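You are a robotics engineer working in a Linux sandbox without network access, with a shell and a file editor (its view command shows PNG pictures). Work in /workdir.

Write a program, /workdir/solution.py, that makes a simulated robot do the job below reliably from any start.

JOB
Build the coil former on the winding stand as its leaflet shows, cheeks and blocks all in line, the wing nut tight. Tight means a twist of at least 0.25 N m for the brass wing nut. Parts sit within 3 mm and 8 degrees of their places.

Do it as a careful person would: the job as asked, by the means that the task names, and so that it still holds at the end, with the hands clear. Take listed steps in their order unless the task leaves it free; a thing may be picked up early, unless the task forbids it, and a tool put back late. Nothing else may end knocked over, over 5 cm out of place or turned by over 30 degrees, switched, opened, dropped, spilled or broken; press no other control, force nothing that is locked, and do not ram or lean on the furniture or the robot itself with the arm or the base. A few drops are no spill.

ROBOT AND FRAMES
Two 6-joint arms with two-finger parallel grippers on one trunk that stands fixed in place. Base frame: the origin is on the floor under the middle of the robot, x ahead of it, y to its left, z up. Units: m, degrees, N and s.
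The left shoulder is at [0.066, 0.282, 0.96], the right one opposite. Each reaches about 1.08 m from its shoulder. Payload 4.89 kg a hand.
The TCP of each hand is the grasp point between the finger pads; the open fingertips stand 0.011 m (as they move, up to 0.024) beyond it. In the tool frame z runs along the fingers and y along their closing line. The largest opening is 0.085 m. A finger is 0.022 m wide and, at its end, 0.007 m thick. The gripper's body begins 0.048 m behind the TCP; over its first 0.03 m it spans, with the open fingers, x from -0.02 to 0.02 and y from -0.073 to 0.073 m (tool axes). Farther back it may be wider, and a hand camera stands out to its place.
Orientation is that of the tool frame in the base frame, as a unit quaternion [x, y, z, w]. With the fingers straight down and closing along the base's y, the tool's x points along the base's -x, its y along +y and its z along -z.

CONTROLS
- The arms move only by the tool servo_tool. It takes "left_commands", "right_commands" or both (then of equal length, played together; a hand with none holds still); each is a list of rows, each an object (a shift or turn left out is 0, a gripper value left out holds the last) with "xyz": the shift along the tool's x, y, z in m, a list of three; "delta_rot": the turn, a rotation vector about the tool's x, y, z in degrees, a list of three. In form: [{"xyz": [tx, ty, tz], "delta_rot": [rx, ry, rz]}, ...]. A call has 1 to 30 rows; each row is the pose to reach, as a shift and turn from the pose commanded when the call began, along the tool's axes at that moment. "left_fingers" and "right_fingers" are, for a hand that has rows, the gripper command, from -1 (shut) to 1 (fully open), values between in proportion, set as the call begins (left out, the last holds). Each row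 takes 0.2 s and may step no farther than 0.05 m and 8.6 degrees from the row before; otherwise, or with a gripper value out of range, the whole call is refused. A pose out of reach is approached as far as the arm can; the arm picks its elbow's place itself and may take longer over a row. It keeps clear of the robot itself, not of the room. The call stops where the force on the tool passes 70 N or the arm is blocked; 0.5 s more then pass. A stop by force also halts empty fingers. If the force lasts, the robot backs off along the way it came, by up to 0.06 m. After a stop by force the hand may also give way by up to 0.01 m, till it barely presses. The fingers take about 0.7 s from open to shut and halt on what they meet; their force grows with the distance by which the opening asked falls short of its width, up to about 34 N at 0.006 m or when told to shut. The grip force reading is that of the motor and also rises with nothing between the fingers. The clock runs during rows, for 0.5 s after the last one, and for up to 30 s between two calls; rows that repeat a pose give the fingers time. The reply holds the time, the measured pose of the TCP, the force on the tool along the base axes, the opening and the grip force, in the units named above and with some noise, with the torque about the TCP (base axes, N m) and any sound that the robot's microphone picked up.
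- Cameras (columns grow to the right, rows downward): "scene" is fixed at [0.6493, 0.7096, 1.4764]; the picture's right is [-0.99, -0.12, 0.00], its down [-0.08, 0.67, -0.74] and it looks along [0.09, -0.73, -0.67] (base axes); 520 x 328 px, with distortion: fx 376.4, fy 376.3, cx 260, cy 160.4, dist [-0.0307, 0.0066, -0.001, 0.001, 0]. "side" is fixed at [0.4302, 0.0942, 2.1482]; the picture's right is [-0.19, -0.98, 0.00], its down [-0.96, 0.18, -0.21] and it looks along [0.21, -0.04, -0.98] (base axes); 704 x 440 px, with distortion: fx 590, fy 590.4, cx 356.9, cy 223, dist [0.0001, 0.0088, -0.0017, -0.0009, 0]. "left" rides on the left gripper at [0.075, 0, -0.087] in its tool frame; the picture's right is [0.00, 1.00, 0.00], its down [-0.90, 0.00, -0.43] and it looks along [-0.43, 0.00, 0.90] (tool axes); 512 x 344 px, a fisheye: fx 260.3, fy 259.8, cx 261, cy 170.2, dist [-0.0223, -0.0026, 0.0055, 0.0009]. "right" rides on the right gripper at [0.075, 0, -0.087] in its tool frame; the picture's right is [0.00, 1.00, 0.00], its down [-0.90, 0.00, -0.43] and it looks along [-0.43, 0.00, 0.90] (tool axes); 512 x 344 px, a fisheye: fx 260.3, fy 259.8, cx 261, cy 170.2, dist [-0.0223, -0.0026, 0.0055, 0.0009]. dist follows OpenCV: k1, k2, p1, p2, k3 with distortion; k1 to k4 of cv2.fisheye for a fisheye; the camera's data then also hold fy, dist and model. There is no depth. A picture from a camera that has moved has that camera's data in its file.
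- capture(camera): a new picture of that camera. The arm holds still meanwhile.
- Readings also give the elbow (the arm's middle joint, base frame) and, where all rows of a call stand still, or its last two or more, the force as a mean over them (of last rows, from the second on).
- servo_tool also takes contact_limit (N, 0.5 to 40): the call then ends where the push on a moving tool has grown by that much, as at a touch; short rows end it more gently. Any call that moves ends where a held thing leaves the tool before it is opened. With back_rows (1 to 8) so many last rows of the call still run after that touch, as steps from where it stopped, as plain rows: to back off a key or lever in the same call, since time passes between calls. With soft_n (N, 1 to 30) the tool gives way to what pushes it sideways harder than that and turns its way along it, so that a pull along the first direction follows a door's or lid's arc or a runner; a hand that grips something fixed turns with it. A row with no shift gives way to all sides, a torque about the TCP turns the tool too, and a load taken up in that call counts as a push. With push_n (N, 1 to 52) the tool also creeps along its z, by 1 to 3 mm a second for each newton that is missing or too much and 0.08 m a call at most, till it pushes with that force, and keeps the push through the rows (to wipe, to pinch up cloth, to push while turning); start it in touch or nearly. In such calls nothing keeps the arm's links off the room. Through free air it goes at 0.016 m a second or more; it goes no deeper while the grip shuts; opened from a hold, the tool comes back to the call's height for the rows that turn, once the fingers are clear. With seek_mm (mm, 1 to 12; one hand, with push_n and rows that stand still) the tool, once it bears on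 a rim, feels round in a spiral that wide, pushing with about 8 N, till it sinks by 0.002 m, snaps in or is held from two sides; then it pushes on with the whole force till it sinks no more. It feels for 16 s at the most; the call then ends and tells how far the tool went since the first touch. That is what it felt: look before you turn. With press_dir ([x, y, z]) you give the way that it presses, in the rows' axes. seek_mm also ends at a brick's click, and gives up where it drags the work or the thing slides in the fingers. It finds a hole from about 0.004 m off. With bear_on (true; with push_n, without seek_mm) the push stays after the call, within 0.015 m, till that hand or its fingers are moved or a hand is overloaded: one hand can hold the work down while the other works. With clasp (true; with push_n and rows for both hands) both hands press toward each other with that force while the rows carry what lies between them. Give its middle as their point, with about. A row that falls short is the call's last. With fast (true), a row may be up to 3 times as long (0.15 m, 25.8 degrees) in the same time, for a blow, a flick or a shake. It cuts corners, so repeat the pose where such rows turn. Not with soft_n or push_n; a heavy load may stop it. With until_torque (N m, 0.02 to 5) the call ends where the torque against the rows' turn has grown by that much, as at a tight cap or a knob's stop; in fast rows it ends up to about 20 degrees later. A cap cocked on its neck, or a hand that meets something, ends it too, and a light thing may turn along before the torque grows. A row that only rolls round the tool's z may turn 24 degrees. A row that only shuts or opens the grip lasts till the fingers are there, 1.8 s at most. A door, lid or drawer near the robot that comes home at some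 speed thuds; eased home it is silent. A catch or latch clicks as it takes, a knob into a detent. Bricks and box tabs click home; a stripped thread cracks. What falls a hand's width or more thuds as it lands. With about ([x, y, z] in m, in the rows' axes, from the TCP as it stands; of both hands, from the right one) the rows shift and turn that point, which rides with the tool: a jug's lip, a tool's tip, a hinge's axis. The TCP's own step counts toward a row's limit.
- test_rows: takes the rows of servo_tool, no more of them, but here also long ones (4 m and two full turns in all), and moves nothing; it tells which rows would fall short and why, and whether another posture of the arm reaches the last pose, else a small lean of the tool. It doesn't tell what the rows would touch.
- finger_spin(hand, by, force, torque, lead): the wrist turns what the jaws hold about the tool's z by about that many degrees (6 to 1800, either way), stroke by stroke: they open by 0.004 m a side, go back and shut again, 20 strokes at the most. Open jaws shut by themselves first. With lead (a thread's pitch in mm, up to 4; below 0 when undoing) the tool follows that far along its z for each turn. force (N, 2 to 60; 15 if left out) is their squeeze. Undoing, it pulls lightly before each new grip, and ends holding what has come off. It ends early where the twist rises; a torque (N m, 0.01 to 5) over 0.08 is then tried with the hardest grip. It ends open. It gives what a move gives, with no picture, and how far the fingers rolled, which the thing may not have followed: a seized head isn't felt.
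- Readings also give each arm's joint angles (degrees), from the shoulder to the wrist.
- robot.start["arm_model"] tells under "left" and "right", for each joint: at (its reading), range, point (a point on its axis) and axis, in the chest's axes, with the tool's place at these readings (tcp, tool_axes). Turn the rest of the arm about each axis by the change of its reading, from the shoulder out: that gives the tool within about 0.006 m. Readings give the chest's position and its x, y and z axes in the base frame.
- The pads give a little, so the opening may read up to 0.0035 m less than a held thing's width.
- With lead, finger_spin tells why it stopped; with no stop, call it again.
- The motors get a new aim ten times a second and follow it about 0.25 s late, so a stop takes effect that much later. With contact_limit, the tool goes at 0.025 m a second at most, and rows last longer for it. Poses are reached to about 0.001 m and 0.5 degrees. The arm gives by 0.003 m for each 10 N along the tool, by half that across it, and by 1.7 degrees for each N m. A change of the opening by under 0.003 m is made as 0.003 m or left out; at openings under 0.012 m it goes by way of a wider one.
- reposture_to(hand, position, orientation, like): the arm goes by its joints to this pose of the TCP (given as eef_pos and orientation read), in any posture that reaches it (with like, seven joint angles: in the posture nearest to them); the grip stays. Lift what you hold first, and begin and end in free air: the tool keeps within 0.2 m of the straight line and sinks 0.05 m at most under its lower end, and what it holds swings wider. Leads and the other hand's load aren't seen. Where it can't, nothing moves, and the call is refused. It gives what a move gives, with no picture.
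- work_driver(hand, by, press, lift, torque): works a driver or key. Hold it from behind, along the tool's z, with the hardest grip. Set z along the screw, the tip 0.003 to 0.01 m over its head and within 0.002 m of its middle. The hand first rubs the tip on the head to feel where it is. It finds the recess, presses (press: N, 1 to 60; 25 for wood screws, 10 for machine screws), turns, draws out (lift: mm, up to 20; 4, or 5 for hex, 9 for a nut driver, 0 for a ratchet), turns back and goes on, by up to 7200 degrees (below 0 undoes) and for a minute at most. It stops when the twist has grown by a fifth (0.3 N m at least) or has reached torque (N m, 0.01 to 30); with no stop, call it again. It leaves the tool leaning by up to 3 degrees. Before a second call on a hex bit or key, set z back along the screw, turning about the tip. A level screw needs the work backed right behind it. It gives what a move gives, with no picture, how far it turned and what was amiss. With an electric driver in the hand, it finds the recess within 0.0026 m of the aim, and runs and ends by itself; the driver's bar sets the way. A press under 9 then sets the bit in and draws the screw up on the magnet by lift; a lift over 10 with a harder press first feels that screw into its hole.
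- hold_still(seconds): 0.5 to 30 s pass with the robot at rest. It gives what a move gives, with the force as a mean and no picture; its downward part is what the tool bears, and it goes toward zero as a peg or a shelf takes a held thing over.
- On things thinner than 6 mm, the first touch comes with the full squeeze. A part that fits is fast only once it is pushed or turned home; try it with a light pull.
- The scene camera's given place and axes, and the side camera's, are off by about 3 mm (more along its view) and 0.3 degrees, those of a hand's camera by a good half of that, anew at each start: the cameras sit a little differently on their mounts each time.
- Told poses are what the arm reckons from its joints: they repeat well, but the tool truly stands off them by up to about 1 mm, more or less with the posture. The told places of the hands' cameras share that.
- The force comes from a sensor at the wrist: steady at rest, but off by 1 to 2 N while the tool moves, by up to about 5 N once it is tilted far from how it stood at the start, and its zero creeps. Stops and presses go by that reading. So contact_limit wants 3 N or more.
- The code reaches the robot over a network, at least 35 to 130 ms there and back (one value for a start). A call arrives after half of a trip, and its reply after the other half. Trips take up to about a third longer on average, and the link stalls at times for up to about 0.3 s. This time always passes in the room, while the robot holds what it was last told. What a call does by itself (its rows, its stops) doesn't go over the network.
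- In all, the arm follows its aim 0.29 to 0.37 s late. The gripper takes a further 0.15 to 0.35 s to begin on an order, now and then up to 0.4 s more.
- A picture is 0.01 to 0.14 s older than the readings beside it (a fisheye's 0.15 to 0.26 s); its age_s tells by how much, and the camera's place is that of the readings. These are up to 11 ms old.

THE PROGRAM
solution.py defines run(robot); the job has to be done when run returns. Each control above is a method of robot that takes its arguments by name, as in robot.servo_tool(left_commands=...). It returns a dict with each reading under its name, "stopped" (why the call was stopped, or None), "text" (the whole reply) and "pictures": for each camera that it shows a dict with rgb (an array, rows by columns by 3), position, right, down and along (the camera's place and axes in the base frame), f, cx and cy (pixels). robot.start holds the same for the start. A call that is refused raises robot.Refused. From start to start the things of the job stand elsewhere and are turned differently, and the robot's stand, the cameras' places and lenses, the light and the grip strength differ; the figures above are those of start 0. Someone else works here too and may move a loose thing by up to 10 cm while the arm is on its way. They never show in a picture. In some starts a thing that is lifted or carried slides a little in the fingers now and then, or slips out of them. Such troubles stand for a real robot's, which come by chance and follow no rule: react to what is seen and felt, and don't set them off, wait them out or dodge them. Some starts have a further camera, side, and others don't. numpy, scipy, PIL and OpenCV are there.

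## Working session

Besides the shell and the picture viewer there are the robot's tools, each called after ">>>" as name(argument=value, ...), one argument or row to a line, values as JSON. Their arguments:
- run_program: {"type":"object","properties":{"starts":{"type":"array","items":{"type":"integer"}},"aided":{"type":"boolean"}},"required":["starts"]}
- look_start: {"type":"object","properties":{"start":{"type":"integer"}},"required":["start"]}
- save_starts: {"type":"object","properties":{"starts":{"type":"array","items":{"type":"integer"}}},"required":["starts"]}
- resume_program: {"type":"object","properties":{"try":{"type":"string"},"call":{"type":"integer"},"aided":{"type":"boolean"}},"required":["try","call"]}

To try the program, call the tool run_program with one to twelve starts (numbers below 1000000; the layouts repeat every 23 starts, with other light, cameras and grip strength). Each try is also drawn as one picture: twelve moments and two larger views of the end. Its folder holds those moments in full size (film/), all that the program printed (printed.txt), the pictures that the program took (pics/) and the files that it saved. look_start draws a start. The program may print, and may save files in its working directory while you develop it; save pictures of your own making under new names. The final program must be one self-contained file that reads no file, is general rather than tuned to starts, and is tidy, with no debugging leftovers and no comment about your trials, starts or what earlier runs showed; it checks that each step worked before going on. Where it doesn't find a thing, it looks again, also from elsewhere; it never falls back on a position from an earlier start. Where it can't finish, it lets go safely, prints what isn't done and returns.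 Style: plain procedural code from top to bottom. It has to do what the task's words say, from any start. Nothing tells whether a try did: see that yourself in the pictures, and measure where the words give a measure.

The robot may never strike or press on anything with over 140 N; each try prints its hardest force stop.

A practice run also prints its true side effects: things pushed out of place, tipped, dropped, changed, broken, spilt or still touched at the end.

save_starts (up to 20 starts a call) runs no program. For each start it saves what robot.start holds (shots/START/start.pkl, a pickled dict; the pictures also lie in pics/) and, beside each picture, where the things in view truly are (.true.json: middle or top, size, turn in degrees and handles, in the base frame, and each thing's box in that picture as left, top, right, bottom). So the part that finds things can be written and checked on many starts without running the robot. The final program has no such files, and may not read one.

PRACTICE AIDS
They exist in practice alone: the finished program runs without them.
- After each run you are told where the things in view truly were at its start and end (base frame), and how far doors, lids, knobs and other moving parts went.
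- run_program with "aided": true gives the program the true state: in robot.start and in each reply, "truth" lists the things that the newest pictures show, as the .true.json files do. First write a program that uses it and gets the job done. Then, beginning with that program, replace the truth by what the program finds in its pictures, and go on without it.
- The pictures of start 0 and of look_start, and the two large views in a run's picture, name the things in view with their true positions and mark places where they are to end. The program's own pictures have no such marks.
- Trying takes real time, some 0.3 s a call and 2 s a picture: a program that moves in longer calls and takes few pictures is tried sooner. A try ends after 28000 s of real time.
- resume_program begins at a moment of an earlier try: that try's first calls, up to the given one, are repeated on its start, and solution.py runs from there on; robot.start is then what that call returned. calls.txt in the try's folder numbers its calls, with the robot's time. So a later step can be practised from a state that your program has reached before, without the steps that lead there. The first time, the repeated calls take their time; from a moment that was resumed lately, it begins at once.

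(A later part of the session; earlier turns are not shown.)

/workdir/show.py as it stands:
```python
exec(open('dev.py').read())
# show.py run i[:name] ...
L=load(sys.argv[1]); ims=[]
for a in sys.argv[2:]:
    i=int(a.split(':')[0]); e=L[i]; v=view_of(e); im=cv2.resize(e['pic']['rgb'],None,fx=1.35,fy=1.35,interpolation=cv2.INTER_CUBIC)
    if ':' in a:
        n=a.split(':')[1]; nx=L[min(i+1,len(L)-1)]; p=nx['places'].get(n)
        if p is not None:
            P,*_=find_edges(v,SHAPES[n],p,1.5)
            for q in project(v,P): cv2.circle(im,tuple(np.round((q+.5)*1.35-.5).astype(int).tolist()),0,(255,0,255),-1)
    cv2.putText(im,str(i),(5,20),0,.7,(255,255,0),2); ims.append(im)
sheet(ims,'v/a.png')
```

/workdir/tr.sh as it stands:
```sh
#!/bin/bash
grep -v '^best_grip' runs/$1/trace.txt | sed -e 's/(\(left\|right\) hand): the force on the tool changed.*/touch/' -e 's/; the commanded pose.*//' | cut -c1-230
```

>>> run_program(
  starts=[4600,4601,4602,4603,4604,4605,4606,4607,4608,4609,4610,4611],
)

```text
start 4600: the program ran to its end; ended at 813 s after 347 calls; force stops 0; side effects: none; picture: runs/025_start4600/film.png
truly, at the start (base frame, m): large former cheek middle [0.828, 0.29, 0.75], turned 1.0 degrees; large former block middle [0.769, -0.127, 0.736], turned 180.0 degrees; large former cheek middle [0.673, 0.173, 0.75], turned 3.0 degrees; medium former block middle [0.697, 0.003, 0.736], turned 42.0 degrees; medium former cheek middle [0.669, 0.283, 0.75], turned 5.0 degrees; small former block middle [0.94, -0.088, 0.736], turned -147.0 degrees; small former cheek middle [0.833, 0.18, 0.75], turned 7.0 degrees; steel clamp collar middle [0.695, -0.224, 0.735], turned -35.0 degrees; brass wing nut middle [0.81, -0.296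, 0.742], turned -75.0 degrees
truly, at the end (base frame, m): large former cheek middle [0.85, 0.01, 0.782], turned 90.0 degrees; large former block middle [0.85, 0.01, 0.791], turned 90.0 degrees; large former cheek middle [0.85, 0.01, 0.8], turned 90.0 degrees; medium former block middle [0.85, 0.01, 0.809], turned 90.0 degrees; medium former cheek middle [0.85, 0.01, 0.818], turned 90.0 degrees; small former block middle [0.85, 0.01, 0.827], turned -90.0 degrees; small former cheek middle [0.85, 0.01, 0.836], turned 90.0 degrees; steel clamp collar middle [0.85, 0.01, 0.844], turned -105.0 degrees; brass wing nut middle [0.85, 0.01, 0.863], turned 167.0 degrees
truly, parts that move: brown spares mailer left inner wall turns from 90 (shut) to 0 (open) degrees: -0 at the start, -0 to -0 on the way, -0 at the end; brown spares mailer left wall top turns from 90 (shut) to 0 (open) degrees: -0 at the start, -0 to -0 on the way, -0 at the end; brown spares mailer left outer wall turns from 90 (shut) to 0 (open) degrees: -0 at the start, -0 to -0 on the way, -0 at the end; brown spares mailer left front ear turns from 90 (shut) to 0 (open) degrees: -0 at the start, -0 to -0 on the way, -0 at the end; brown spares mailer left back ear turns from 90 (shut) to 0 (open) degrees: 0 at the start, 0 to 0 on the way, 0 at the end
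  !! call 135 ['stopped in row 4 (left hand): the held t']
  * put_down ['left'] 136
  * relocate ['medium cheek'] 139
  touch short -0.4 seen 0.82 [-0.6  0.4 -0. ] 0.5
  on stand wing nut 0.84 <[  0.3   0.2 127.1] yaw 99.2 tilt 0.1>
  twist 0.76 3
  on stand wing nut 0.86 <[  0.3   0.3 118.4] yaw 77.5 tilt 0.2>
The coil former is built and its wing nut is tight.
peak twist 0.76 force 7.9 calls 347 looks 49 real 822 cpu 60

start 4601: the program ran to its end; ended at 794 s after 306 calls; force stops 0; side effects: none; picture: runs/025_start4601/film.png
truly, at the start (base frame, m): large former cheek middle [0.876, 0.254, 0.75], turned -22.0 degrees; large former block middle [0.831, -0.135, 0.736], turned -91.0 degrees; large former cheek middle [0.688, 0.207, 0.75], turned -20.0 degrees; medium former block middle [0.942, -0.164, 0.736], turned -5.0 degrees; medium former cheek middle [0.726, 0.31, 0.75], turned -18.0 degrees; small former block middle [0.765, -0.039, 0.736], turned 158.0 degrees; small former cheek middle [0.838, 0.151, 0.75], turned -16.0 degrees; steel clamp collar middle [0.745, -0.216, 0.735], turned 77.0 degrees; brass wing nut middle [0.891, -0.323, 0.742], turned 48.0 degrees; ribbed parts board middle [0.782, 0.23, 0.739], turned -110.0 degrees
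truly, at the end (base frame, m): large former cheek middle [0.85, 0.01, 0.782], turned -90.0 degrees; large former block middle [0.85, 0.009, 0.791], turned 90.0 degrees; large former cheek middle [0.85, 0.01, 0.8], turned 90.0 degrees; medium former block middle [0.85, 0.009, 0.809], turned 90.0 degrees; medium former cheek middle [0.85, 0.01, 0.818], turned 90.0 degrees; small former block middle [0.85, 0.009, 0.827], turned -90.0 degrees; small former cheek middle [0.85, 0.009, 0.836], turned 90.0 degrees; steel clamp collar middle [0.85, 0.01, 0.844], turned -7.0 degrees; brass wing nut middle [0.85, 0.01, 0.863], turned 139.0 degrees
truly, parts that move: brown spares mailer left inner wall turns from 90 (shut) to 0 (open) degrees: -0 at the start, -0 to -0 on the way, -0 at the end; brown spares mailer left wall top turns from 90 (shut) to 0 (open) degrees: -0 at the start, -0 to -0 on the way, -0 at the end; brown spares mailer left outer wall turns from 90 (shut) to 0 (open) degrees: -0 at the start, -0 to -0 on the way, -0 at the end; brown spares mailer left back ear turns from 90 (shut) to 0 (open) degrees: 0 at the start, 0 to 0 on the way, 0 at the end; brown spares mailer left lid wing turns from 90 (shut) to 0 (open) degrees: 0 at the start, 0 to 0 on the way, 0 at the end
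  touch short 0.1 seen 0.79 [0.2 0.2 0. ] 0.4
  on stand wing nut 0.85 <[  0.4   0.2 127. ] yaw 100.2 tilt 0.1>
  twist 0.47 0
  on stand wing nut 0.79 <[  0.2   0.4 118.3] yaw 49.0 tilt 0.1>
The coil former is built and its wing nut is tight.
peak twist 0.47 force 5.3 calls 306 looks 43 real 787 cpu 62

start 4602: the program ran to its end; ended at 784 s after 315 calls; force stops 0; side effects: none; picture: runs/025_start4602/film.png
truly, at the start (base frame, m): large former cheek middle [0.914, 0.276, 0.75], turned -15.0 degrees; large former block middle [0.847, -0.11, 0.736], turned 28.0 degrees; large former cheek middle [0.733, 0.205, 0.75], turned -13.0 degrees; medium former block middle [0.895, -0.393, 0.736], turned -166.0 degrees; medium former cheek middle [0.758, 0.312, 0.75], turned -11.0 degrees; small former block middle [0.883, -0.228, 0.736], turned -47.0 degrees; small former cheek middle [0.889, 0.169, 0.75], turned -9.0 degrees; steel clamp collar middle [0.733, -0.052, 0.735], turned -76.0 degrees; brass wing nut middle [0.8, -0.281, 0.742], turned -76.0 degrees
truly, at the end (base frame, m): large former cheek middle [0.85, 0.01, 0.782], turned -90.0 degrees; large former block middle [0.85, 0.009, 0.791], turned -90.0 degrees; large former cheek middle [0.85, 0.01, 0.8], turned 91.0 degrees; medium former block middle [0.85, 0.009, 0.809], turned -89.0 degrees; medium former cheek middle [0.85, 0.01, 0.818], turned 91.0 degrees; small former block middle [0.85, 0.01, 0.827], turned 91.0 degrees; small former cheek middle [0.85, 0.01, 0.836], turned -88.0 degrees; steel clamp collar middle [0.85, 0.01, 0.844], turned 130.0 degrees; brass wing nut middle [0.85, 0.01, 0.863], turned 117.0 degrees
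truly, parts that move: brown spares mailer left inner wall turns from 90 (shut) to 0 (open) degrees: -0 at the start, -0 to -0 on the way, -0 at the end; brown spares mailer left wall top turns from 90 (shut) to 0 (open) degrees: -0 at the start, -0 to -0 on the way, -0 at the end; brown spares mailer left back ear turns from 90 (shut) to 0 (open) degrees: 0 at the start, 0 to 0 on the way, 0 at the end; brown spares mailer left lid wing turns from 90 (shut) to 0 (open) degrees: 0 at the start, 0 to 0 on the way, 0 at the end; brown spares mailer left outer wall turns from 90 (shut) to 0 (open) degrees: -0 at the start, -0 to -0 on the way, -0 at the end
  touch short -1.3 seen 0.72 [-0.4 -0.1 -0. ] 0.2
  on stand wing nut 0.70 <[  0.4   0.4 126.9] yaw 99.5 tilt 0.0>
  twist 0.78 2
  on stand wing nut 0.75 <[  0.4   0.3 119.1] yaw 27.1 tilt 0.1>
The coil former is built and its wing nut is tight.
peak twist 0.81 force 7.0 calls 315 looks 44 real 779 cpu 59

start 4603: the program ran to its end; ended at 1435 s after 534 calls; force stops 0; side effects: none; picture: runs/025_start4603/film.png
truly, at the start (base frame, m): large former cheek middle [0.357, 0.101, 0.75], turned 93.0 degrees; large former block middle [0.817, 0.165, 0.736], turned -1.0 degrees; large former cheek middle [0.481, -0.049, 0.75], turned 95.0 degrees; medium former block middle [0.943, 0.137, 0.736], turned 9.0 degrees; medium former cheek middle [0.371, -0.059, 0.75], turned 97.0 degrees; small former block middle [0.611, -0.028, 0.736], turned -102.0 degrees; small former cheek middle [0.467, 0.11, 0.75], turned 99.0 degrees; steel clamp collar middle [0.836, -0.082, 0.735], turned -150.0 degrees; brass wing nut middle [0.82, 0.247, 0.742], turned -81.0 degrees; coil former leaflet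 middle [0.533, 0.33, 0.863], turned -4.0 degrees; ribbed parts board middle [0.419, 0.026, 0.739], turned 5.0 degrees
truly, at the end (base frame, m): large former cheek middle [0.64, 0.1, 0.782], turned 180.0 degrees; large former block middle [0.64, 0.1, 0.791], turned -180.0 degrees; large former cheek middle [0.64, 0.1, 0.8], turned 0.0 degrees; medium former block middle [0.64, 0.1, 0.809], turned 0.0 degrees; medium former cheek middle [0.64, 0.1, 0.818], turned 0.0 degrees; small former block middle [0.64, 0.1, 0.827], turned 0.0 degrees; small former cheek middle [0.64, 0.1, 0.836], turned 180.0 degrees; steel clamp collar middle [0.64, 0.1, 0.843], turned 5.0 degrees; brass wing nut middle [0.796, 0.227, 0.739], turned -85.0 degrees; coil former leaflet middle [0.533, 0.33, 0.863], turned -4.0 degrees
truly, parts that move: brown spares mailer left inner wall turns from 90 (shut) to 0 (open) degrees: -0 at the start, -0 to -0 on the way, -0 at the end; brown spares mailer left wall top turns from 90 (shut) to 0 (open) degrees: -0 at the start, -0 to -0 on the way, -0 at the end; brown spares mailer left back ear turns from 90 (shut) to 0 (open) degrees: 0 at the start, 0 to 0 on the way, 0 at the end
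  !! call 105 ['stopped in row 4 (right hand): the held ']
  * put_down ['right'] 106
  * relocate ['large block'] 110
  !! call 153 ['stopped in row 1 (right hand): the held ']
  * put_down ['right'] 154
  * relocate ['medium block'] 158
  * drag ['wing nut'] 282
  * relocate ['wing nut'] 286
  * drag ['wing nut'] 295
  * relocate ['wing nut'] 299
  * drag ['wing nut'] 308
  * relocate ['wing nut'] 312
  * drag ['wing nut'] 321
  * relocate ['wing nut'] 325
  * drag ['wing nut'] 334
  * relocate ['wing nut'] 338
  * drag ['wing nut'] 347
  * relocate ['wing nut'] 351
  * drag ['wing nut'] 360
  * relocate ['wing nut'] 364
  * drag ['wing nut'] 373
  * relocate ['wing nut'] 377
  * drag ['wing nut'] 386
  * relocate ['wing nut'] 390
  * drag ['wing nut'] 399
  * relocate ['wing nut'] 403
  * drag ['wing nut'] 412
  * relocate ['wing nut'] 416
  * drag ['wing nut'] 425
  * relocate ['wing nut'] 429
  * drag ['wing nut'] 438
  * relocate ['wing nut'] 442
  * drag ['wing nut'] 451
  * relocate ['wing nut'] 455
  * drag ['wing nut'] 464
  * relocate ['wing nut'] 468
  * drag ['wing nut'] 477
  * relocate ['wing nut'] 481
  * drag ['wing nut'] 490
  * relocate ['wing nut'] 494
  * drag ['wing nut'] 503
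  * relocate ['wing nut'] 507
  * drag ['wing nut'] 516
  * relocate ['wing nut'] 520
  * drag ['wing nut'] 529
  * relocate ['wing nut'] 533
Stopped: the wing nut would not go onto the stand. Not done: mounting the wing nut, tightening the wing nut.
peak twist 0.28 force 12.3 calls 534 looks 87 real 1198 cpu 156

start 4604: the program ran to its end; ended at 466 s after 188 calls; force stops 0; side effects: none; picture: runs/025_start4604/film.png
truly, at the start (base frame, m): large former cheek middle [0.932, 0.208, 0.75], turned -4.0 degrees; large former block middle [0.685, -0.245, 0.736], turned -117.0 degrees; large former cheek middle [0.769, 0.103, 0.75], turned -2.0 degrees; medium former block middle [0.966, -0.275, 0.736], turned -87.0 degrees; medium former cheek middle [0.773, 0.213, 0.75], turned 0.0 degrees; small former block middle [0.771, -0.06, 0.736], turned 3.0 degrees; small former cheek middle [0.929, 0.098, 0.75], turned 2.0 degrees; steel clamp collar middle [0.918, -0.039, 0.735], turned 17.0 degrees; brass wing nut middle [0.644, -0.44, 0.742], turned 55.0 degrees
truly, at the end (base frame, m): large former cheek middle [0.85, -0.091, 0.782], turned -90.0 degrees; large former block middle [0.85, -0.091, 0.791], turned -89.0 degrees; large former cheek middle [0.85, -0.091, 0.8], turned 92.0 degrees; medium former block middle [0.85, -0.09, 0.809], turned -90.0 degrees; medium former cheek middle [0.85, -0.091, 0.818], turned 91.0 degrees; small former block middle [0.85, -0.091, 0.827], turned -90.0 degrees; small former cheek middle [0.85, -0.091, 0.836], turned -90.0 degrees; steel clamp collar middle [0.918, -0.039, 0.735], turned 17.0 degrees; brass wing nut middle [0.644, -0.44, 0.742], turned 55.0 degrees
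truly, parts that move: brown spares mailer left inner wall turns from 90 (shut) to 0 (open) degrees: -0 at the start, -0 to -0 on the way, -0 at the end
Stopped: the left hand fell short of its goal. Not done: mounting the collar, mounting the wing nut, tightening the wing nut.
The hand could not be taken clear: the left hand fell short of its goal.
peak twist 0.16 force 22.1 calls 188 looks 34 real 580 cpu 58

start 4605: the program ran to its end; ended at 776 s after 302 calls; force stops 0; side effects: none; picture: runs/025_start4605/film.png
truly, at the start (base frame, m): large former cheek middle [0.845, 0.277, 0.75], turned 25.0 degrees; large former block middle [1.009, -0.265, 0.736], turned 124.0 degrees; large former cheek middle [0.752, 0.106, 0.75], turned 27.0 degrees; medium former block middle [0.775, -0.213, 0.736], turned 92.0 degrees; medium former cheek middle [0.702, 0.205, 0.75], turned 29.0 degrees; small former block middle [0.687, -0.104, 0.736], turned 52.0 degrees; small former cheek middle [0.895, 0.179, 0.75], turned 31.0 degrees; steel clamp collar middle [0.818, -0.109, 0.735], turned -38.0 degrees; brass wing nut middle [0.834, -0.232, 0.742], turned -74.0 degrees
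truly, at the end (base frame, m): large former cheek middle [0.85, 0.009, 0.782], turned -90.0 degrees; large former block middle [0.85, 0.01, 0.791], turned -90.0 degrees; large former cheek middle [0.85, 0.009, 0.8], turned -90.0 degrees; medium former block middle [0.85, 0.01, 0.809], turned 89.0 degrees; medium former cheek middle [0.85, 0.01, 0.818], turned 90.0 degrees; small former block middle [0.85, 0.009, 0.827], turned 90.0 degrees; small former cheek middle [0.85, 0.01, 0.836], turned -90.0 degrees; steel clamp collar middle [0.85, 0.01, 0.844], turned -40.0 degrees; brass wing nut middle [0.85, 0.01, 0.863], turned 116.0 degrees
truly, parts that move: brown spares mailer left inner wall turns from 90 (shut) to 0 (open) degrees: -0 at the start, -0 to -0 on the way, -0 at the end; brown spares mailer left wall top turns from 90 (shut) to 0 (open) degrees: -0 at the start, -0 to -0 on the way, -0 at the end; brown spares mailer left lid wing turns from 90 (shut) to 0 (open) degrees: 0 at the start, 0 to 0 on the way, 0 at the end; brown spares mailer left back ear turns from 90 (shut) to 0 (open) degrees: 0 at the start, 0 to 0 on the way, 0 at the end; brown spares mailer left outer wall turns from 90 (shut) to 0 (open) degrees: -0 at the start, -0 to -0 on the way, -0 at the end
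  touch short 0.9 seen 0.77 [ 0.8 -0.5  0.1] 0.1
  on stand wing nut 0.86 <[  0.4   0.1 128.3] yaw 99.5 tilt 0.0>
  twist 0.51 0
  on stand wing nut 0.87 <[  0.3   0.4 118.6] yaw 25.9 tilt 0.1>
The coil former is built and its wing nut is tight.
peak twist 0.53 force 6.4 calls 302 looks 43 real 757 cpu 62

start 4606: the program ran to its end; ended at 783 s after 314 calls; force stops 0; side effects: none; picture: runs/025_start4606/film.png
truly, at the start (base frame, m): large former cheek middle [0.864, 0.328, 0.75], turned 22.0 degrees; large former block middle [0.771, -0.363, 0.736], turned 10.0 degrees; large former cheek middle [0.761, 0.163, 0.75], turned 24.0 degrees; medium former block middle [0.777, 0.013, 0.736], turned -89.0 degrees; medium former cheek middle [0.717, 0.264, 0.75], turned 26.0 degrees; small former block middle [0.946, -0.083, 0.736], turned -131.0 degrees; small former cheek middle [0.908, 0.227, 0.75], turned 28.0 degrees; steel clamp collar middle [0.711, -0.167, 0.735], turned 29.0 degrees; brass wing nut middle [0.658, -0.258, 0.742], turned 39.0 degrees; ribbed parts board middle [0.812, 0.245, 0.739], turned -66.0 degrees
truly, at the end (base frame, m): large former cheek middle [0.85, 0.009, 0.782], turned -90.0 degrees; large former block middle [0.85, 0.009, 0.791], turned -90.0 degrees; large former cheek middle [0.85, 0.01, 0.8], turned 90.0 degrees; medium former block middle [0.85, 0.009, 0.809], turned -90.0 degrees; medium former cheek middle [0.85, 0.01, 0.818], turned 90.0 degrees; small former block middle [0.85, 0.01, 0.827], turned -90.0 degrees; small former cheek middle [0.85, 0.01, 0.836], turned -91.0 degrees; steel clamp collar middle [0.85, 0.01, 0.844], turned 46.0 degrees; brass wing nut middle [0.85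, 0.01, 0.863], turned 84.0 degrees
truly, parts that move: brown spares mailer left inner wall turns from 90 (shut) to 0 (open) degrees: -0 at the start, -0 to -0 on the way, -0 at the end; brown spares mailer left wall top turns from 90 (shut) to 0 (open) degrees: -0 at the start, -0 to -0 on the way, -0 at the end; brown spares mailer left outer wall turns from 90 (shut) to 0 (open) degrees: -0 at the start, -0 to -0 on the way, -0 at the end; brown spares mailer left back ear turns from 90 (shut) to 0 (open) degrees: 0 at the start, 0 to 0 on the way, 0 at the end; brown spares mailer left front ear turns from 90 (shut) to 0 (open) degrees: -0 at the start, -0 to -0 on the way, -0 at the end
  * drag ['medium block'] 119
  * relocate ['medium block'] 122
  touch short -1.4 seen 0.70 [-0.3 -0.2  0. ] 0.2
  on stand wing nut 0.80 <[  0.3  -0.  128. ] yaw 100.3 tilt 0.1>
  twist 0.53 2
  on stand wing nut 0.86 <[  0.    0.3 119.5] yaw -5.8 tilt 0.1>
The coil former is built and its wing nut is tight.
peak twist 0.52 force 7.1 calls 314 looks 44 real 791 cpu 68

start 4607: the program ran to its end; ended at 722 s after 293 calls; force stops 0; side effects: none; picture: runs/025_start4607/film.png
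truly, at the start (base frame, m): large former cheek middle [0.84, 0.351, 0.75], turned 17.0 degrees; large former block middle [0.717, -0.313, 0.736], turned 172.0 degrees; large former cheek middle [0.724, 0.195, 0.75], turned 19.0 degrees; medium former block middle [0.674, 0.008, 0.736], turned 48.0 degrees; medium former cheek middle [0.689, 0.299, 0.75], turned 21.0 degrees; small former block middle [1.007, -0.317, 0.736], turned 114.0 degrees; small former cheek middle [0.876, 0.247, 0.75], turned 23.0 degrees; steel clamp collar middle [0.971, -0.12, 0.735], turned -150.0 degrees; brass wing nut middle [0.75, -0.133, 0.742], turned -17.0 degrees
truly, at the end (base frame, m): large former cheek middle [0.85, 0.06, 0.782], turned 90.0 degrees; large former block middle [0.85, 0.059, 0.791], turned 89.0 degrees; large former cheek middle [0.85, 0.06, 0.8], turned 89.0 degrees; medium former block middle [0.85, 0.06, 0.809], turned 90.0 degrees; medium former cheek middle [0.85, 0.06, 0.818], turned 90.0 degrees; small former block middle [0.85, 0.059, 0.827], turned -91.0 degrees; small former cheek middle [0.85, 0.06, 0.836], turned -91.0 degrees; steel clamp collar middle [0.85, 0.06, 0.844], turned -130.0 degrees; brass wing nut middle [0.85, 0.06, 0.863], turned 111.0 degrees
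truly, parts that move: brown spares mailer left inner wall turns from 90 (shut) to 0 (open) degrees: -0 at the start, -0 to -0 on the way, -0 at the end; brown spares mailer left wall top turns from 90 (shut) to 0 (open) degrees: -0 at the start, -0 to -0 on the way, -0 at the end; brown spares mailer left outer wall turns from 90 (shut) to 0 (open) degrees: -0 at the start, -0 to -0 on the way, -0 at the end; brown spares mailer left front ear turns from 90 (shut) to 0 (open) degrees: -0 at the start, -0 to -0 on the way, -0 at the end; brown spares mailer left back ear turns from 90 (shut) to 0 (open) degrees: 0 at the start, 0 to 0 on the way, 0 at the end; brown spares mailer left lid wing turns from 90 (shut) to 0 (open) degrees: 0 at the start, 0 to 0 on the way, 0 at the end
  touch short -0.4 seen 0.80 [-0.2 -0.   0.1] 0.4
  on stand wing nut 0.86 <[  0.2   0.4 128.8] yaw 99.2 tilt 0.1>
  twist 0.61 0
  on stand wing nut 0.83 <[  0.2   0.  118.9] yaw 21.4 tilt 0.0>
The coil former is built and its wing nut is tight.
peak twist 0.62 force 6.9 calls 293 looks 42 real 728 cpu 58

start 4608: the program ran to its end; ended at 767 s after 304 calls; force stops 0; side effects: none; picture: runs/025_start4608/film.png
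truly, at the start (base frame, m): large former cheek middle [0.838, 0.215, 0.75], turned 11.0 degrees; large former block middle [0.811, -0.257, 0.736], turned -27.0 degrees; large former cheek middle [0.706, 0.072, 0.75], turned 13.0 degrees; medium former block middle [0.662, -0.039, 0.736], turned -176.0 degrees; medium former cheek middle [0.682, 0.179, 0.75], turned 15.0 degrees; small former block middle [0.853, -0.157, 0.736], turned -1.0 degrees; small former cheek middle [0.862, 0.108, 0.75], turned 17.0 degrees; steel clamp collar middle [1.049, -0.316, 0.735], turned 25.0 degrees; brass wing nut middle [0.65, -0.125, 0.742], turned -49.0 degrees; ribbed parts board middle [0.772, 0.143, 0.739], turned -77.0 degrees; blue bearing carton middle [0.73, -0.52, 0.738], turned -82.0 degrees
truly, at the end (base frame, m): large former cheek middle [0.85, -0.04, 0.782], turned -90.0 degrees; large former block middle [0.85, -0.041, 0.791], turned -91.0 degrees; large former cheek middle [0.85, -0.04, 0.8], turned 90.0 degrees; medium former block middle [0.85, -0.041, 0.809], turned 89.0 degrees; medium former cheek middle [0.85, -0.04, 0.818], turned 90.0 degrees; small former block middle [0.85, -0.04, 0.827], turned -90.0 degrees; small former cheek middle [0.85, -0.04, 0.836], turned -91.0 degrees; steel clamp collar middle [0.85, -0.04, 0.844], turned 50.0 degrees; brass wing nut middle [0.85, -0.04, 0.863], turned 117.0 degrees
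truly, parts that move: brown spares mailer left inner wall turns from 90 (shut) to 0 (open) degrees: -0 at the start, -0 to -0 on the way, -0 at the end; brown spares mailer left lid wing turns from 90 (shut) to 0 (open) degrees: 0 at the start, 0 to 0 on the way, 0 at the end; brown spares mailer left wall top turns from 90 (shut) to 0 (open) degrees: -0 at the start, -0 to -0 on the way, -0 at the end
  touch short -0.9 seen 0.82 [-0.5  0.2 -0. ] 0.2
  on stand wing nut 0.82 <[ -0.1   0.6 128. ] yaw 99.7 tilt 0.2>
  twist 0.57 0
  on stand wing nut 0.83 <[ -0.1   0.7 119.7] yaw 26.7 tilt 0.0>
The coil former is built and its wing nut is tight.
peak twist 0.57 force 4.9 calls 304 looks 43 real 757 cpu 60

start 4609: the program ran to its end; ended at 870 s after 357 calls; force stops 0; side effects: none; picture: runs/025_start4609/film.png
truly, at the start (base frame, m): large former cheek middle [0.875, 0.208, 0.75], turned -1.0 degrees; large former block middle [0.909, -0.252, 0.736], turned 107.0 degrees; large former cheek middle [0.717, 0.095, 0.75], turned 1.0 degrees; medium former block middle [0.93, -0.006, 0.736], turned 143.0 degrees; medium former cheek middle [0.715, 0.205, 0.75], turned 3.0 degrees; small former block middle [0.671, -0.33, 0.736], turned -83.0 degrees; small former cheek middle [0.877, 0.098, 0.75], turned 5.0 degrees; steel clamp collar middle [0.715, 0.006, 0.735], turned -159.0 degrees; brass wing nut middle [0.77, -0.245, 0.742], turned -54.0 degrees; ribbed parts board middle [0.796, 0.152, 0.739], turned -89.0 degrees
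truly, at the end (base frame, m): large former cheek middle [0.85, -0.091, 0.782], turned -90.0 degrees; large former block middle [0.85, -0.091, 0.791], turned -90.0 degrees; large former cheek middle [0.85, -0.091, 0.8], turned 90.0 degrees; medium former block middle [0.85, -0.09, 0.809], turned -90.0 degrees; medium former cheek middle [0.85, -0.091, 0.818], turned 90.0 degrees; small former block middle [0.85, -0.091, 0.827], turned 90.0 degrees; small former cheek middle [0.85, -0.091, 0.836], turned 90.0 degrees; steel clamp collar middle [0.85, -0.09, 0.844], turned 3.0 degrees; brass wing nut middle [0.85, -0.09, 0.863], turned 100.0 degrees
truly, parts that move: brown spares mailer left inner wall turns from 90 (shut) to 0 (open) degrees: -0 at the start, -0 to -0 on the way, -0 at the end; brown spares mailer left wall top turns from 90 (shut) to 0 (open) degrees: -0 at the start, -0 to -0 on the way, -0 at the end; brown spares mailer left outer wall turns from 90 (shut) to 0 (open) degrees: -0 at the start, -0 to -0 on the way, -0 at the end; brown spares mailer left front ear turns from 90 (shut) to 0 (open) degrees: -0 at the start, -0 to -0 on the way, -0 at the end
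  !! call 84 ['stopped in row 4 (right hand): the held ']
  * put_down ['right'] 85
  * relocate ['large block'] 88
  !! call 133 ['stopped in row 4 (right hand): the held ']
  * put_down ['right'] 134
  * relocate ['medium block'] 138
  !! call 147 ['stopped in row 5 (right hand): the held ']
  * put_down ['right'] 148
  * relocate ['medium block'] 152
  touch short 0.0 seen 0.77 [-0.4  0.2  0. ] 0.4
  on stand wing nut 0.80 <[  0.    0.4 128. ] yaw 99.4 tilt 0.0>
  twist 0.55 0
  on stand wing nut 0.89 <[  0.    0.3 119.8] yaw 9.7 tilt 0.0>
The coil former is built and its wing nut is tight.
peak twist 0.54 force 7.2 calls 357 looks 50 real 851 cpu 67

start 4610: the program ran to its end; ended at 744 s after 316 calls; force stops 0; side effects: none; picture: runs/025_start4610/film.png
truly, at the start (base frame, m): large former cheek middle [0.886, 0.31, 0.75], turned -3.0 degrees; large former block middle [0.75, -0.256, 0.736], turned 153.0 degrees; large former cheek middle [0.724, 0.203, 0.75], turned -1.0 degrees; medium former block middle [0.739, 0.072, 0.736], turned 8.0 degrees; medium former cheek middle [0.726, 0.313, 0.75], turned 1.0 degrees; small former block middle [0.725, -0.077, 0.736], turned 170.0 degrees; small former cheek middle [0.884, 0.2, 0.75], turned 3.0 degrees; steel clamp collar middle [0.729, 0.01, 0.735], turned 30.0 degrees; brass wing nut middle [0.894, -0.145, 0.742], turned -174.0 degrees
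truly, at the end (base frame, m): large former cheek middle [0.85, 0.06, 0.782], turned -89.0 degrees; large former block middle [0.85, 0.06, 0.791], turned 90.0 degrees; large former cheek middle [0.85, 0.06, 0.8], turned 90.0 degrees; medium former block middle [0.85, 0.06, 0.809], turned -90.0 degrees; medium former cheek middle [0.85, 0.06, 0.818], turned 90.0 degrees; small former block middle [0.85, 0.06, 0.827], turned 89.0 degrees; small former cheek middle [0.85, 0.06, 0.836], turned 90.0 degrees; steel clamp collar middle [0.85, 0.06, 0.844], turned 46.0 degrees; brass wing nut middle [0.85, 0.06, 0.863], turned 83.0 degrees
truly, parts that move: brown spares mailer left inner wall turns from 90 (shut) to 0 (open) degrees: -0 at the start, -0 to -0 on the way, -0 at the end; brown spares mailer left wall top turns from 90 (shut) to 0 (open) degrees: -0 at the start, -0 to -0 on the way, -0 at the end; brown spares mailer left outer wall turns from 90 (shut) to 0 (open) degrees: -0 at the start, -0 to -0 on the way, -0 at the end; brown spares mailer left back ear turns from 90 (shut) to 0 (open) degrees: 0 at the start, 0 to 0 on the way, 0 at the end; brown spares mailer left front ear turns from 90 (shut) to 0 (open) degrees: -0 at the start, -0 to -0 on the way, -0 at the end
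  * relocate ['collar'] 193
  touch short 0.0 seen 0.77 [-0.3  0.5 -0. ] 0.8
  on stand wing nut 0.86 <[  0.6   0.4 129.5] yaw 99.9 tilt 0.0>
  twist 0.58 0
  on stand wing nut 0.94 <[  0.5   0.4 120.2] yaw -7.0 tilt 0.2>
The coil former is built and its wing nut is tight.
peak twist 0.56 force 8.2 calls 316 looks 45 real 728 cpu 58

start 4611: the program ran to its end; ended at 862 s after 378 calls; force stops 0; side effects: none; picture: runs/025_start4611/film.png
truly, at the start (base frame, m): large former cheek middle [0.933, 0.322, 0.75], turned -15.0 degrees; large former block middle [0.848, -0.061, 0.736], turned 88.0 degrees; large former cheek middle [0.752, 0.251, 0.75], turned -13.0 degrees; medium former block middle [0.733, 0.085, 0.736], turned 161.0 degrees; medium former cheek middle [0.777, 0.358, 0.75], turned -11.0 degrees; small former block middle [0.66, -0.039, 0.736], turned -174.0 degrees; small former cheek middle [0.908, 0.215, 0.75], turned -9.0 degrees; steel clamp collar middle [0.789, -0.254, 0.735], turned 25.0 degrees; brass wing nut middle [1.025, -0.21, 0.742], turned -115.0 degrees
truly, at the end (base frame, m): large former cheek middle [0.85, 0.059, 0.782], turned -90.0 degrees; large former block middle [0.85, 0.059, 0.791], turned 90.0 degrees; large former cheek middle [0.85, 0.059, 0.8], turned 90.0 degrees; medium former block middle [0.85, 0.059, 0.809], turned -90.0 degrees; medium former cheek middle [0.85, 0.06, 0.818], turned 90.0 degrees; small former block middle [0.85, 0.06, 0.827], turned -90.0 degrees; small former cheek middle [0.85, 0.059, 0.836], turned -89.0 degrees; steel clamp collar middle [0.85, 0.06, 0.844], turned -84.0 degrees; brass wing nut middle [0.85, 0.06, 0.863], turned 128.0 degrees
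truly, parts that move: brown spares mailer left inner wall turns from 90 (shut) to 0 (open) degrees: -0 at the start, -0 to -0 on the way, -0 at the end; brown spares mailer left lid wing turns from 90 (shut) to 0 (open) degrees: 0 at the start, 0 to 0 on the way, 0 at the end; brown spares mailer left wall top turns from 90 (shut) to 0 (open) degrees: -0 at the start, -0 to -0 on the way, -0 at the end; brown spares mailer left outer wall turns from 90 (shut) to 0 (open) degrees: -0 at the start, -0 to -0 on the way, -0 at the end; brown spares mailer left back ear turns from 90 (shut) to 0 (open) degrees: 0 at the start, 0 to 0 on the way, 0 at the end
  !! call 125 ['stopped in row 4 (right hand): the held ']
  * put_down ['right'] 126
  * relocate ['medium block'] 130
  !! call 216 ['stopped in row 4 (right hand): the held ']
  * put_down ['right'] 217
  * relocate ['collar'] 220
  * put_down ['right'] 273
  touch short -3.3 seen 0.67 [ 0.4  0.1 -0. ] 0.7
  on stand wing nut 0.88 <[  0.7   0.7 128.5] yaw 100.3 tilt 0.0>
  twist 0.88 2
  on stand wing nut 0.79 <[  0.7   0.1 118.5] yaw 38.2 tilt 0.2>
The coil former is built and its wing nut is tight.
peak twist 0.86 force 8.8 calls 378 looks 54 real 817 cpu 63
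```

```bash
cd /workdir && ./tr.sh 025_start4604 | tail -22; tail -5 runs/025_start4604/calls.txt; grep best_grip runs/025_start4604/trace.txt | tail -4
```

```text
   [call 175] t 423.2 left 9 [0.9206, 0.098, 0.7659] F [-0.2, -0.7, -0.3] T [0.12, -0.05, 0.08] gap 0.0572 0.2 j7 -165.7 
feel_to(left) @175 -> -0.0004
   [call 176] t 425.0 left 3 [0.9205, 0.0981, 0.766] F [0.0, -0.7, -0.6] T [0.13, -0.07, 0.08] gap 0.04 36.9 j7 -165.7 
set_gap(left) @176 -> 0.0400
pick(small cheek) @177 -> left
   [call 178] t 434.1 left 30 [0.8765, -0.0154, 0.9208] F [0.1, 0.7, -0.7] T [-0.11, 0.0, -0.04] gap 0.04 37.5 j7 6.3 
   [call 179] t 438.3 left 17 [0.8489, -0.0818, 0.9061] F [0.5, 0.8, 0.2] T [-0.05, 0.05, -0.03] gap 0.04 37.6 j7 109.4 
   [look 33 call 181] left ['deliver', 'f', 'inspect_grip']
  small cheek left lean -30: seen 0.82 0.82 change [-0.1  1.  -0.1] [-0.2 -0.3  0.1] y [0.6]
inspect_grip(left) @181 -> True
   [call 182] t 440.9 left 4 [0.8507, -0.0818, 0.8864] F [0.2, 0.3, 0.8] T [0.04, 0.01, -0.01] gap 0.04 37.7 j7 109.9 
   [call 183] t 447.6 left 30 [0.8504, -0.0821, 0.8543] F [-1.2, 0.9, 6.4] T [0.02, 0.04, -0.01] gap 0.04 37.7 j7 109.9 
   [call 184] t 448.8 left 3 [0.8503, -0.0821, 0.8536] F [-0.3, 0.5, 0.8] T [0.09, 0.12, -0.08] gap 0.04 37.4 j7 109.3 stopped in row 3 touch
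feel_to(left) @184 -> 0.0020
    stop [-0.2 -0.   2. ] [-0.5  0.2  0. ] True
   [call 185] t 450.5 left 3 [0.8503, -0.0821, 0.8536] F [0.8, -0.3, 0.7] T [0.11, 0.11, -0.08] gap 0.0543 0.0 j7 109.3 
set_gap(left) @185 -> 0.0543
   [call 186] t 452.3 left 5 [0.8506, -0.0823, 0.9065] F [1.0, 0.6, 0.4] T [-0.03, 0.13, -0.09] gap 0.0543 0.2 j7 109.3 
deliver(left) @186 -> True
mount(small cheek) @186 -> None
best_drag(collar) @186 -> [left, <[914.8 -26.7 764. ] yaw -80.0 tilt 130.0>, [0. 0. 0.]]
   [call 187] t 461.0 left 11 [0.915, -0.0262, 0.8159] F [0.4, -0.5, 22.1] T [-0.04, 1.07, -0.16] gap 0.0855 0.7 j7 118.1 
184 448.8 s servo_tool
185 450.5 s servo_tool
186 452.3 s servo_tool
187 461.0 s servo_tool
188 466.3 s servo_tool
best_grip(collar) @186 -> [left, <[948.  -12.1 757.7] yaw -60.0 tilt 150.0>, 0.0454]
best_grip(collar) @186 -> [left, <[979.9   6.8 757.7] yaw 150.0 tilt 150.0>, 0.0454]
best_grip(collar) @186 -> [left, <[941.4  -4.  757.7] yaw -60.0 tilt 150.0>, 0.0454]
best_grip(collar) @186 -> [left, <[968.9  25.1 757.7] yaw -60.0 tilt 150.0>, 0.0454]
```

```bash
cd /workdir && grep -n 'mount(collar' runs/025_start4603/trace.txt; cat runs/025_start4603/trace.txt | sed -n '/mount(collar/,$p' | cut -c1-220 | head -64
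```

```text
347:mount(collar) @273 -> None
mount(collar) @273 -> None
best_grip(wing nut) @273 -> None
best_grip(wing nut) @273 -> [right, <[820.2 205.9 754.7] yaw -171.6 tilt 160.0>, 0.0720]
best_grip(wing nut) @273 -> [right, <[826.  166.3 754.7] yaw -171.6 tilt 160.0>, 0.0720]
best_grip(wing nut) @273 -> None
best_grip(wing nut) @273 -> [right, <[846.1 172.  754.7] yaw -171.6 tilt 160.0>, 0.0720]
best_grip(wing nut) @273 -> None
best_grip(wing nut) @273 -> None
best_grip(wing nut) @273 -> None
best_grip(wing nut) @273 -> None
best_grip(wing nut) @273 -> None
best_grip(wing nut) @273 -> None
best_grip(wing nut) @273 -> None
best_grip(wing nut) @273 -> None
best_grip(wing nut) @273 -> None
best_grip(wing nut) @273 -> None
best_grip(wing nut) @273 -> None
best_grip(wing nut) @273 -> None
best_grip(wing nut) @273 -> None
best_grip(wing nut) @273 -> [right, <[805.8 166.1 753.7] yaw -171.6 tilt 170.0>, 0.0720]
best_drag(wing nut) @273 -> [right, <[829.  240.8 781.3] yaw -100.0 tilt 140.0>, [-0.  -0.1  0. ]]
   [call 274] t 633.5 left 12 [0.5205, 0.3302, 1.1694] F [-0.8, -0.5, -0.4] T [0.05, -0.08, 0.06] gap 0.0851 0.0 j7 -43.4 
   [call 275] t 640.5 right 24 [0.8286, 0.2408, 0.8203] F [0.6, -0.9, 2.5] T [-0.16, 0.15, 0.13] gap 0.0851 0.1 j7 -47.0 
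   [look 47 call 277] right ['f', 'drag', 'lies_still']
  recheck wing nut seen 0.92 of 0.55 colour 0.99 round 0.48 <[834.1 250.7 741.5] yaw -80.6 tilt 90.0> 4
recheck(wing nut) @277 -> True
   [call 278] t 644.0 right 2 [0.8288, 0.2428, 0.7975] F [0.5, -1.4, 2.1] T [-0.08, 0.13, 0.13] gap 0.0851 0.0 j7 -46.3 
   [call 279] t 646.2 right 3 [0.8288, 0.2428, 0.7976] F [0.8, -1.3, 2.1] T [-0.09, 0.16, 0.16] gap 0.0 23.3 j7 -46.3 
set_gap(right) @279 -> 0.0000
   [call 280] t 650.8 right 30 [0.8288, 0.2428, 0.7785] F [-0.2, -1.1, 3.7] T [-0.16, 0.09, 0.09] gap 0.0 23.6 j7 -46.3 stopped in row 20 (right hand): the force on the tool changed by as much as was asked; the commanded
feel_to(right) @280 -> 0.0015
   [call 281] t 655.8 right 21 [0.82, 0.1629, 0.7626] F [0.3, -0.7, 2.2] T [-0.15, 0.13, 0.08] gap 0.0 22.9 j7 -51.2 
   [call 282] t 657.6 right 5 [0.8197, 0.1629, 0.8021] F [0.4, -1.0, 1.9] T [-0.08, 0.12, 0.11] gap 0.0 23.6 j7 -51.2 
drag(wing nut) @282 -> None
   [look 48 call 286] left ['f', 'relocate', 'look_at']
  recheck wing nut seen 0.78 of 0.62 colour 1.00 round 0.37 <[827.  247.3 746.4] yaw -80.0 tilt 113.2> 24
recheck(wing nut) @286 -> True
relocate(wing nut) @286 -> None
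best_grip(wing nut) @286 -> None
best_grip(wing nut) @286 -> None
best_grip(wing nut) @286 -> [right, <[820.9 164.5 755.8] yaw -170.0 tilt 160.0>, 0.0720]
best_grip(wing nut) @286 -> [right, <[823.9 207.  755.8] yaw -170.0 tilt 160.0>, 0.0720]
best_grip(wing nut) @286 -> [right, <[840.8 170.7 755.8] yaw -170.0 tilt 160.0>, 0.0720]
best_grip(wing nut) @286 -> None
best_grip(wing nut) @286 -> None
best_grip(wing nut) @286 -> None
best_grip(wing nut) @286 -> None
best_grip(wing nut) @286 -> None
best_grip(wing nut) @286 -> None
best_grip(wing nut) @286 -> None
best_grip(wing nut) @286 -> None
best_grip(wing nut) @286 -> None
best_grip(wing nut) @286 -> None
best_grip(wing nut) @286 -> [right, <[800.2 163.6 754.8] yaw -170.0 tilt 170.0>, 0.0720]
best_drag(wing nut) @286 -> [right, <[821.2 239.3 782.4] yaw -100.0 tilt 140.0>, [-0.  -0.1  0. ]]
   [call 287] t 674.1 left 14 [0.5198, 0.328, 1.1694] F [-0.3, -0.5, -0.3] T [0.06, -0.02, 0.02] gap 0.0851 0.0 j7 -42.6 
   [call 288] t 680.2 right 24 [0.8233, 0.238, 0.8227] F [0.7, -1.4, 2.1] T [-0.08, 0.14, 0.15] gap 0.0847 0.1 j7 -46.6 
   [look 49 call 290] right ['f', 'drag', 'lies_still']
  recheck wing nut seen 0.87 of 0.55 colour 1.00 round 0.42 <[826.5 249.6 745.8] yaw -79.3 tilt 118.0> 24
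recheck(wing nut) @290 -> True
   [call 291] t 683.1 right 2 [0.8207, 0.2418, 0.8018] F [0.6, -1.2, 2.4] T [-0.12, 0.15, 0.14] gap 0.0847 0.1 j7 -46.7 
   [call 292] t 685.5 right 3 [0.8206, 0.2419, 0.802] F [0.4, -1.2, 2.3] T [-0.1, 0.13, 0.1] gap 0.0 23.9 j7 -46.7 
set_gap(right) @292 -> 0.0000
   [call 293] t 690.4 right 30 [0.8208, 0.2417, 0.7808] F [0.8, -1.3, 3.6] T [-0.11, 0.18, 0.16] gap 0.0 24.3 j7 -46.7 stopped in row 22 (right hand): the force on the tool changed by as much as was asked; the commanded 
```

View /workdir/runs/025_start4604/film.png

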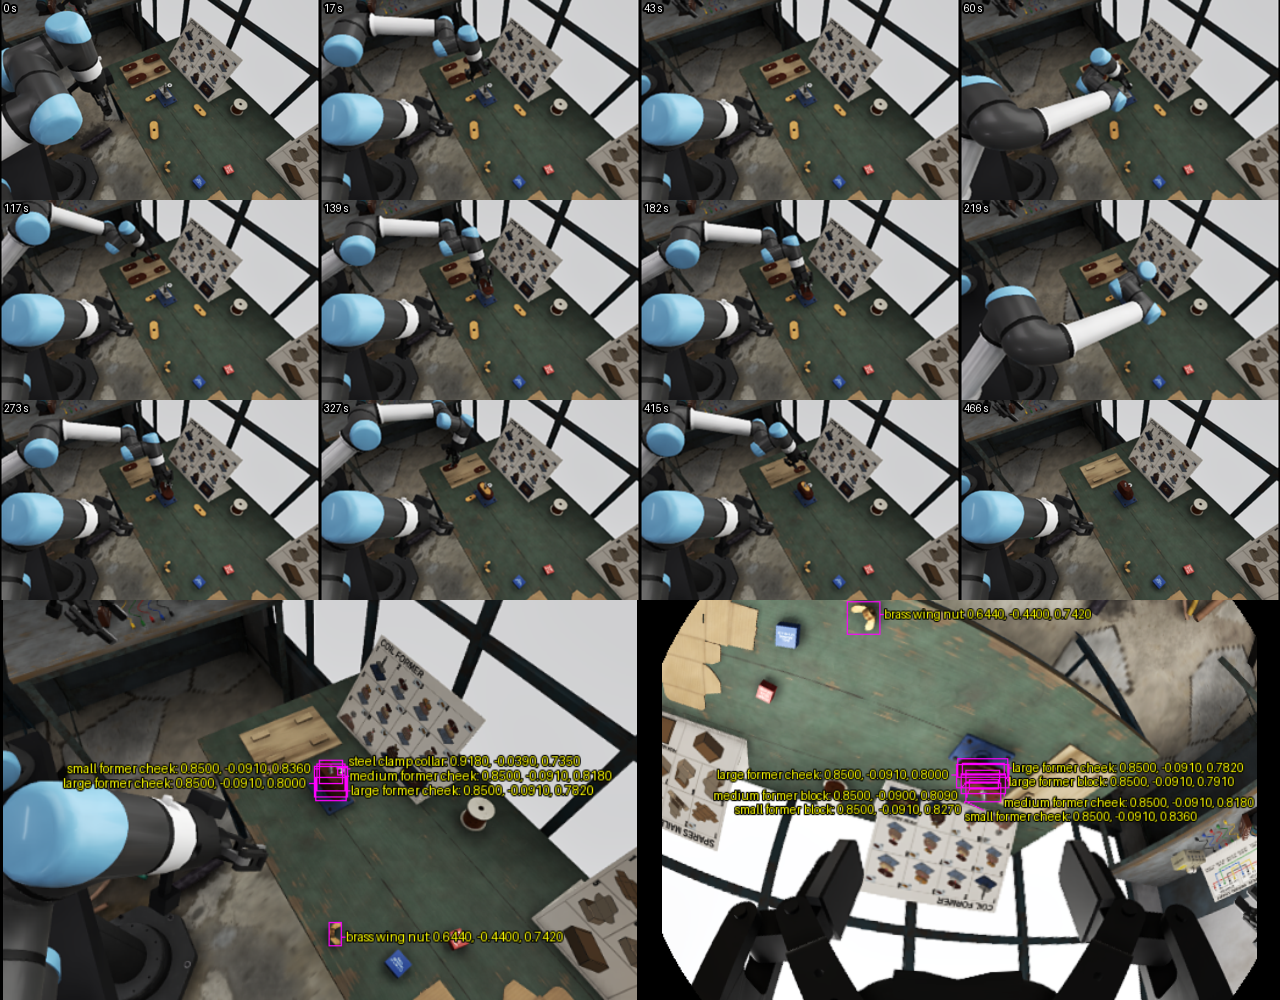

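```bash
cd /workdir && python3 show.py 025_start4603 47 48 49 50; grep -n 'wing nut' runs/020_start2303/trace.txt | cut -c1-170 | head -20; grep 'recheck wing nut' runs/025_start4603/trace.txt | cut -c40-170 | awk 'NR%2' ; cat t_plan.py t_cover.py; grep -h '\* drag' runs/0[12]*/printed.txt | cut -d"'" -f2 | sort | uniq -c; grep -l "drag \['wing" runs/*/printed.txt;  grep -l "drag \['collar" runs/*/printed.txt
```

```text
21:  recheck wing nut seen 0.87 of 0.62 colour 1.00 round 0.46 <[833.9 249.8 741.5] yaw -80.6 tilt 90.0> 24
22:recheck(wing nut) @62 -> True
346:best_grip(wing nut) @247 -> None
347:best_grip(wing nut) @247 -> [right, <[816.4 206.4 754.7] yaw -170.6 tilt 160.0>, 0.0720]
348:best_grip(wing nut) @247 -> [right, <[822.9 166.9 754.7] yaw -170.6 tilt 160.0>, 0.0720]
349:best_grip(wing nut) @247 -> None
350:best_grip(wing nut) @247 -> [right, <[842.9 173.  754.7] yaw -170.6 tilt 160.0>, 0.0720]
351:best_grip(wing nut) @247 -> None
352:best_grip(wing nut) @247 -> None
353:best_grip(wing nut) @247 -> None
354:best_grip(wing nut) @247 -> None
355:best_grip(wing nut) @247 -> None
356:best_grip(wing nut) @247 -> None
357:best_grip(wing nut) @247 -> None
358:best_grip(wing nut) @247 -> None
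359:best_grip(wing nut) @247 -> None
360:best_grip(wing nut) @247 -> None
361:best_grip(wing nut) @247 -> [right, <[802.  166.3 754.7] yaw -170.6 tilt 160.0>, 0.0720]
362:best_drag(wing nut) @247 -> [right, <[827.7 242.  778.3] yaw -100.0 tilt 140.0>, [-0.  -0.1  0. ]]
366:  recheck wing nut seen 0.91 of 0.55 colour 0.99 round 0.47 <[834.4 251.5 741.5] yaw -80.9 tilt 90.0> 4
lour 1.00 round 0.41 <[834.7 248.5 745.8] yaw -81.6 tilt 118.0> 24
lour 1.00 round 0.37 <[827.  247.3 746.4] yaw -80.0 tilt 113.2> 24
lour 1.00 round 0.36 <[825.7 246.4 745.8] yaw -79.3 tilt 118.0> 24
lour 1.00 round 0.38 <[819.4 238.8 745.8] yaw -81.1 tilt 118.0> 24
lour 1.00 round 0.39 <[817.9 237.4 745.8] yaw -81.4 tilt 118.0> 24
lour 1.00 round 0.40 <[817.8 236.7 745.8] yaw -81.7 tilt 118.0> 24
lour 1.00 round 0.40 <[817.5 236.6 745.8] yaw -82.1 tilt 118.0> 24
lour 1.00 round 0.44 <[817.3 238.5 745.8] yaw -81.6 tilt 118.0> 24
lour 1.00 round 0.44 <[816.6 237.7 745.8] yaw -81.8 tilt 118.0> 24
lour 1.00 round 0.44 <[816.  236.6 745.8] yaw -82.2 tilt 118.0> 24
lour 1.00 round 0.43 <[816.  237.  745.8] yaw -81.5 tilt 118.0> 24
lour 1.00 round 0.44 <[815.9 236.6 745.8] yaw -82.0 tilt 118.0> 24
lour 1.00 round 0.44 <[815.  234.8 745.8] yaw -82.7 tilt 118.0> 24
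lour 1.00 round 0.44 <[814.7 234.9 745.8] yaw -82.6 tilt 118.0> 24
lour 1.00 round 0.42 <[812.3 231.6 745.8] yaw -83.4 tilt 118.0> 24
lour 1.00 round 0.45 <[809.2 229.1 745.8] yaw -84.9 tilt 118.0> 24
lour 1.00 round 0.45 <[809.1 229.2 745.8] yaw -84.7 tilt 118.0> 24
lour 1.00 round 0.45 <[809.  229.1 745.8] yaw -84.9 tilt 118.0> 24
lour 1.00 round 0.44 <[809.  229.3 745.8] yaw -85.0 tilt 118.0> 24
lour 1.00 round 0.45 <[808.2 228.4 745.8] yaw -85.4 tilt 118.0> 24
lour 1.00 round 0.45 <[807.9 228.5 745.8] yaw -85.1 tilt 118.0> 24
exec(open('dev.py').read())
jobs=pickle.load(open('jobs.pkl','rb'))
for s,job in jobs.items():
    line=''; t=time.time(); job['bench']=[corners_of(n,p) for n,p in job['places'].items() if n not in MARGINS]
    for n in STACK+[NUT]:
        b=best_grip(job,n)
        if b is None: d=best_drag(job,n); line+=f' | DRAG {d and (d[0],round(180-tilt_of(d[1])),d[2])}'
        else:
            h,T,g=b; held=inv(T)@job['places'][n]; hl=obstacles(job,[n]+job['mounted'])
            c,goal=best_goal(job,hl,h,n,held,seats(job,h,n))
            line+=f" | {h[0]}{np.degrees(np.arcsin(-T[2,0])):4.0f}{'t' if g<grip_width(n)+.01 else ' '}{held[0,3]*1000:3.0f} {c:3.1f}"
        job['places'][n]=seat_of(job,'left',n); job['mounted'].append(n)
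    print(f'{s:2}',line,round(time.time()-t))
exec(open('dev.py').read())
jobs=pickle.load(open('jobs.pkl','rb')); rng=np.random.default_rng(int(sys.argv[1]))
cnt={}
for s,job in jobs.items():
    job['bench']=[corners_of(n,p) for n,p in job['places'].items() if n not in MARGINS]
    for n in PARTS:
        st=job['places']['stand'][:3,3]; p0=job['places'][n][:3,3]
        for k in range(1):
            for _ in range(200):
                p=(p0+(st-p0)*rng.random()+rng.normal(0,.04,3))*LEVEL+UP*BENCH
                rest=np.eye(4) if 'cheek' in n else SHAPES[n]['rests'][int(rng.random()**2*len(SHAPES[n]['rests']))]
                pose=shift(p)@turn(z=rng.random()*360)@rest
                if clearance(obstacles(job,[n]),apply(pose,skin(SHAPES[n]['solids'],.008)))>0: break
            j=dict(job,places={**job['places'],n:pose})
            r='grip' if best_grip(j,n) else 'drag' if best_drag(j,n) else 'none'
            cnt[r]=cnt.get(r,0)+1
            if r=='none': print(s,n,brief(inv(shift(st))@pose),len(list(drag_ways(j,n))),flush=True); pickle.dump((j,n),open(f'/tmp/none_{s}_{n[:8].replace(" ","")}.pkl','wb'))
        job['places'][n]=seat_of(job,'left',n); job['mounted'].append(n)
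print(cnt)
      6 collar
      4 first large cheek
      2 large block
     52 medium block
     41 second large cheek
     16 small block
      5 small cheek
     22 wing nut
runs/015_start3/printed.txt
runs/020_start2303/printed.txt
runs/025_start4603/printed.txt
runs/015_start4/printed.txt
runs/016_start8/printed.txt
runs/018_start2304/printed.txt
runs/018_start2308/printed.txt
runs/021_start2327/printed.txt
```

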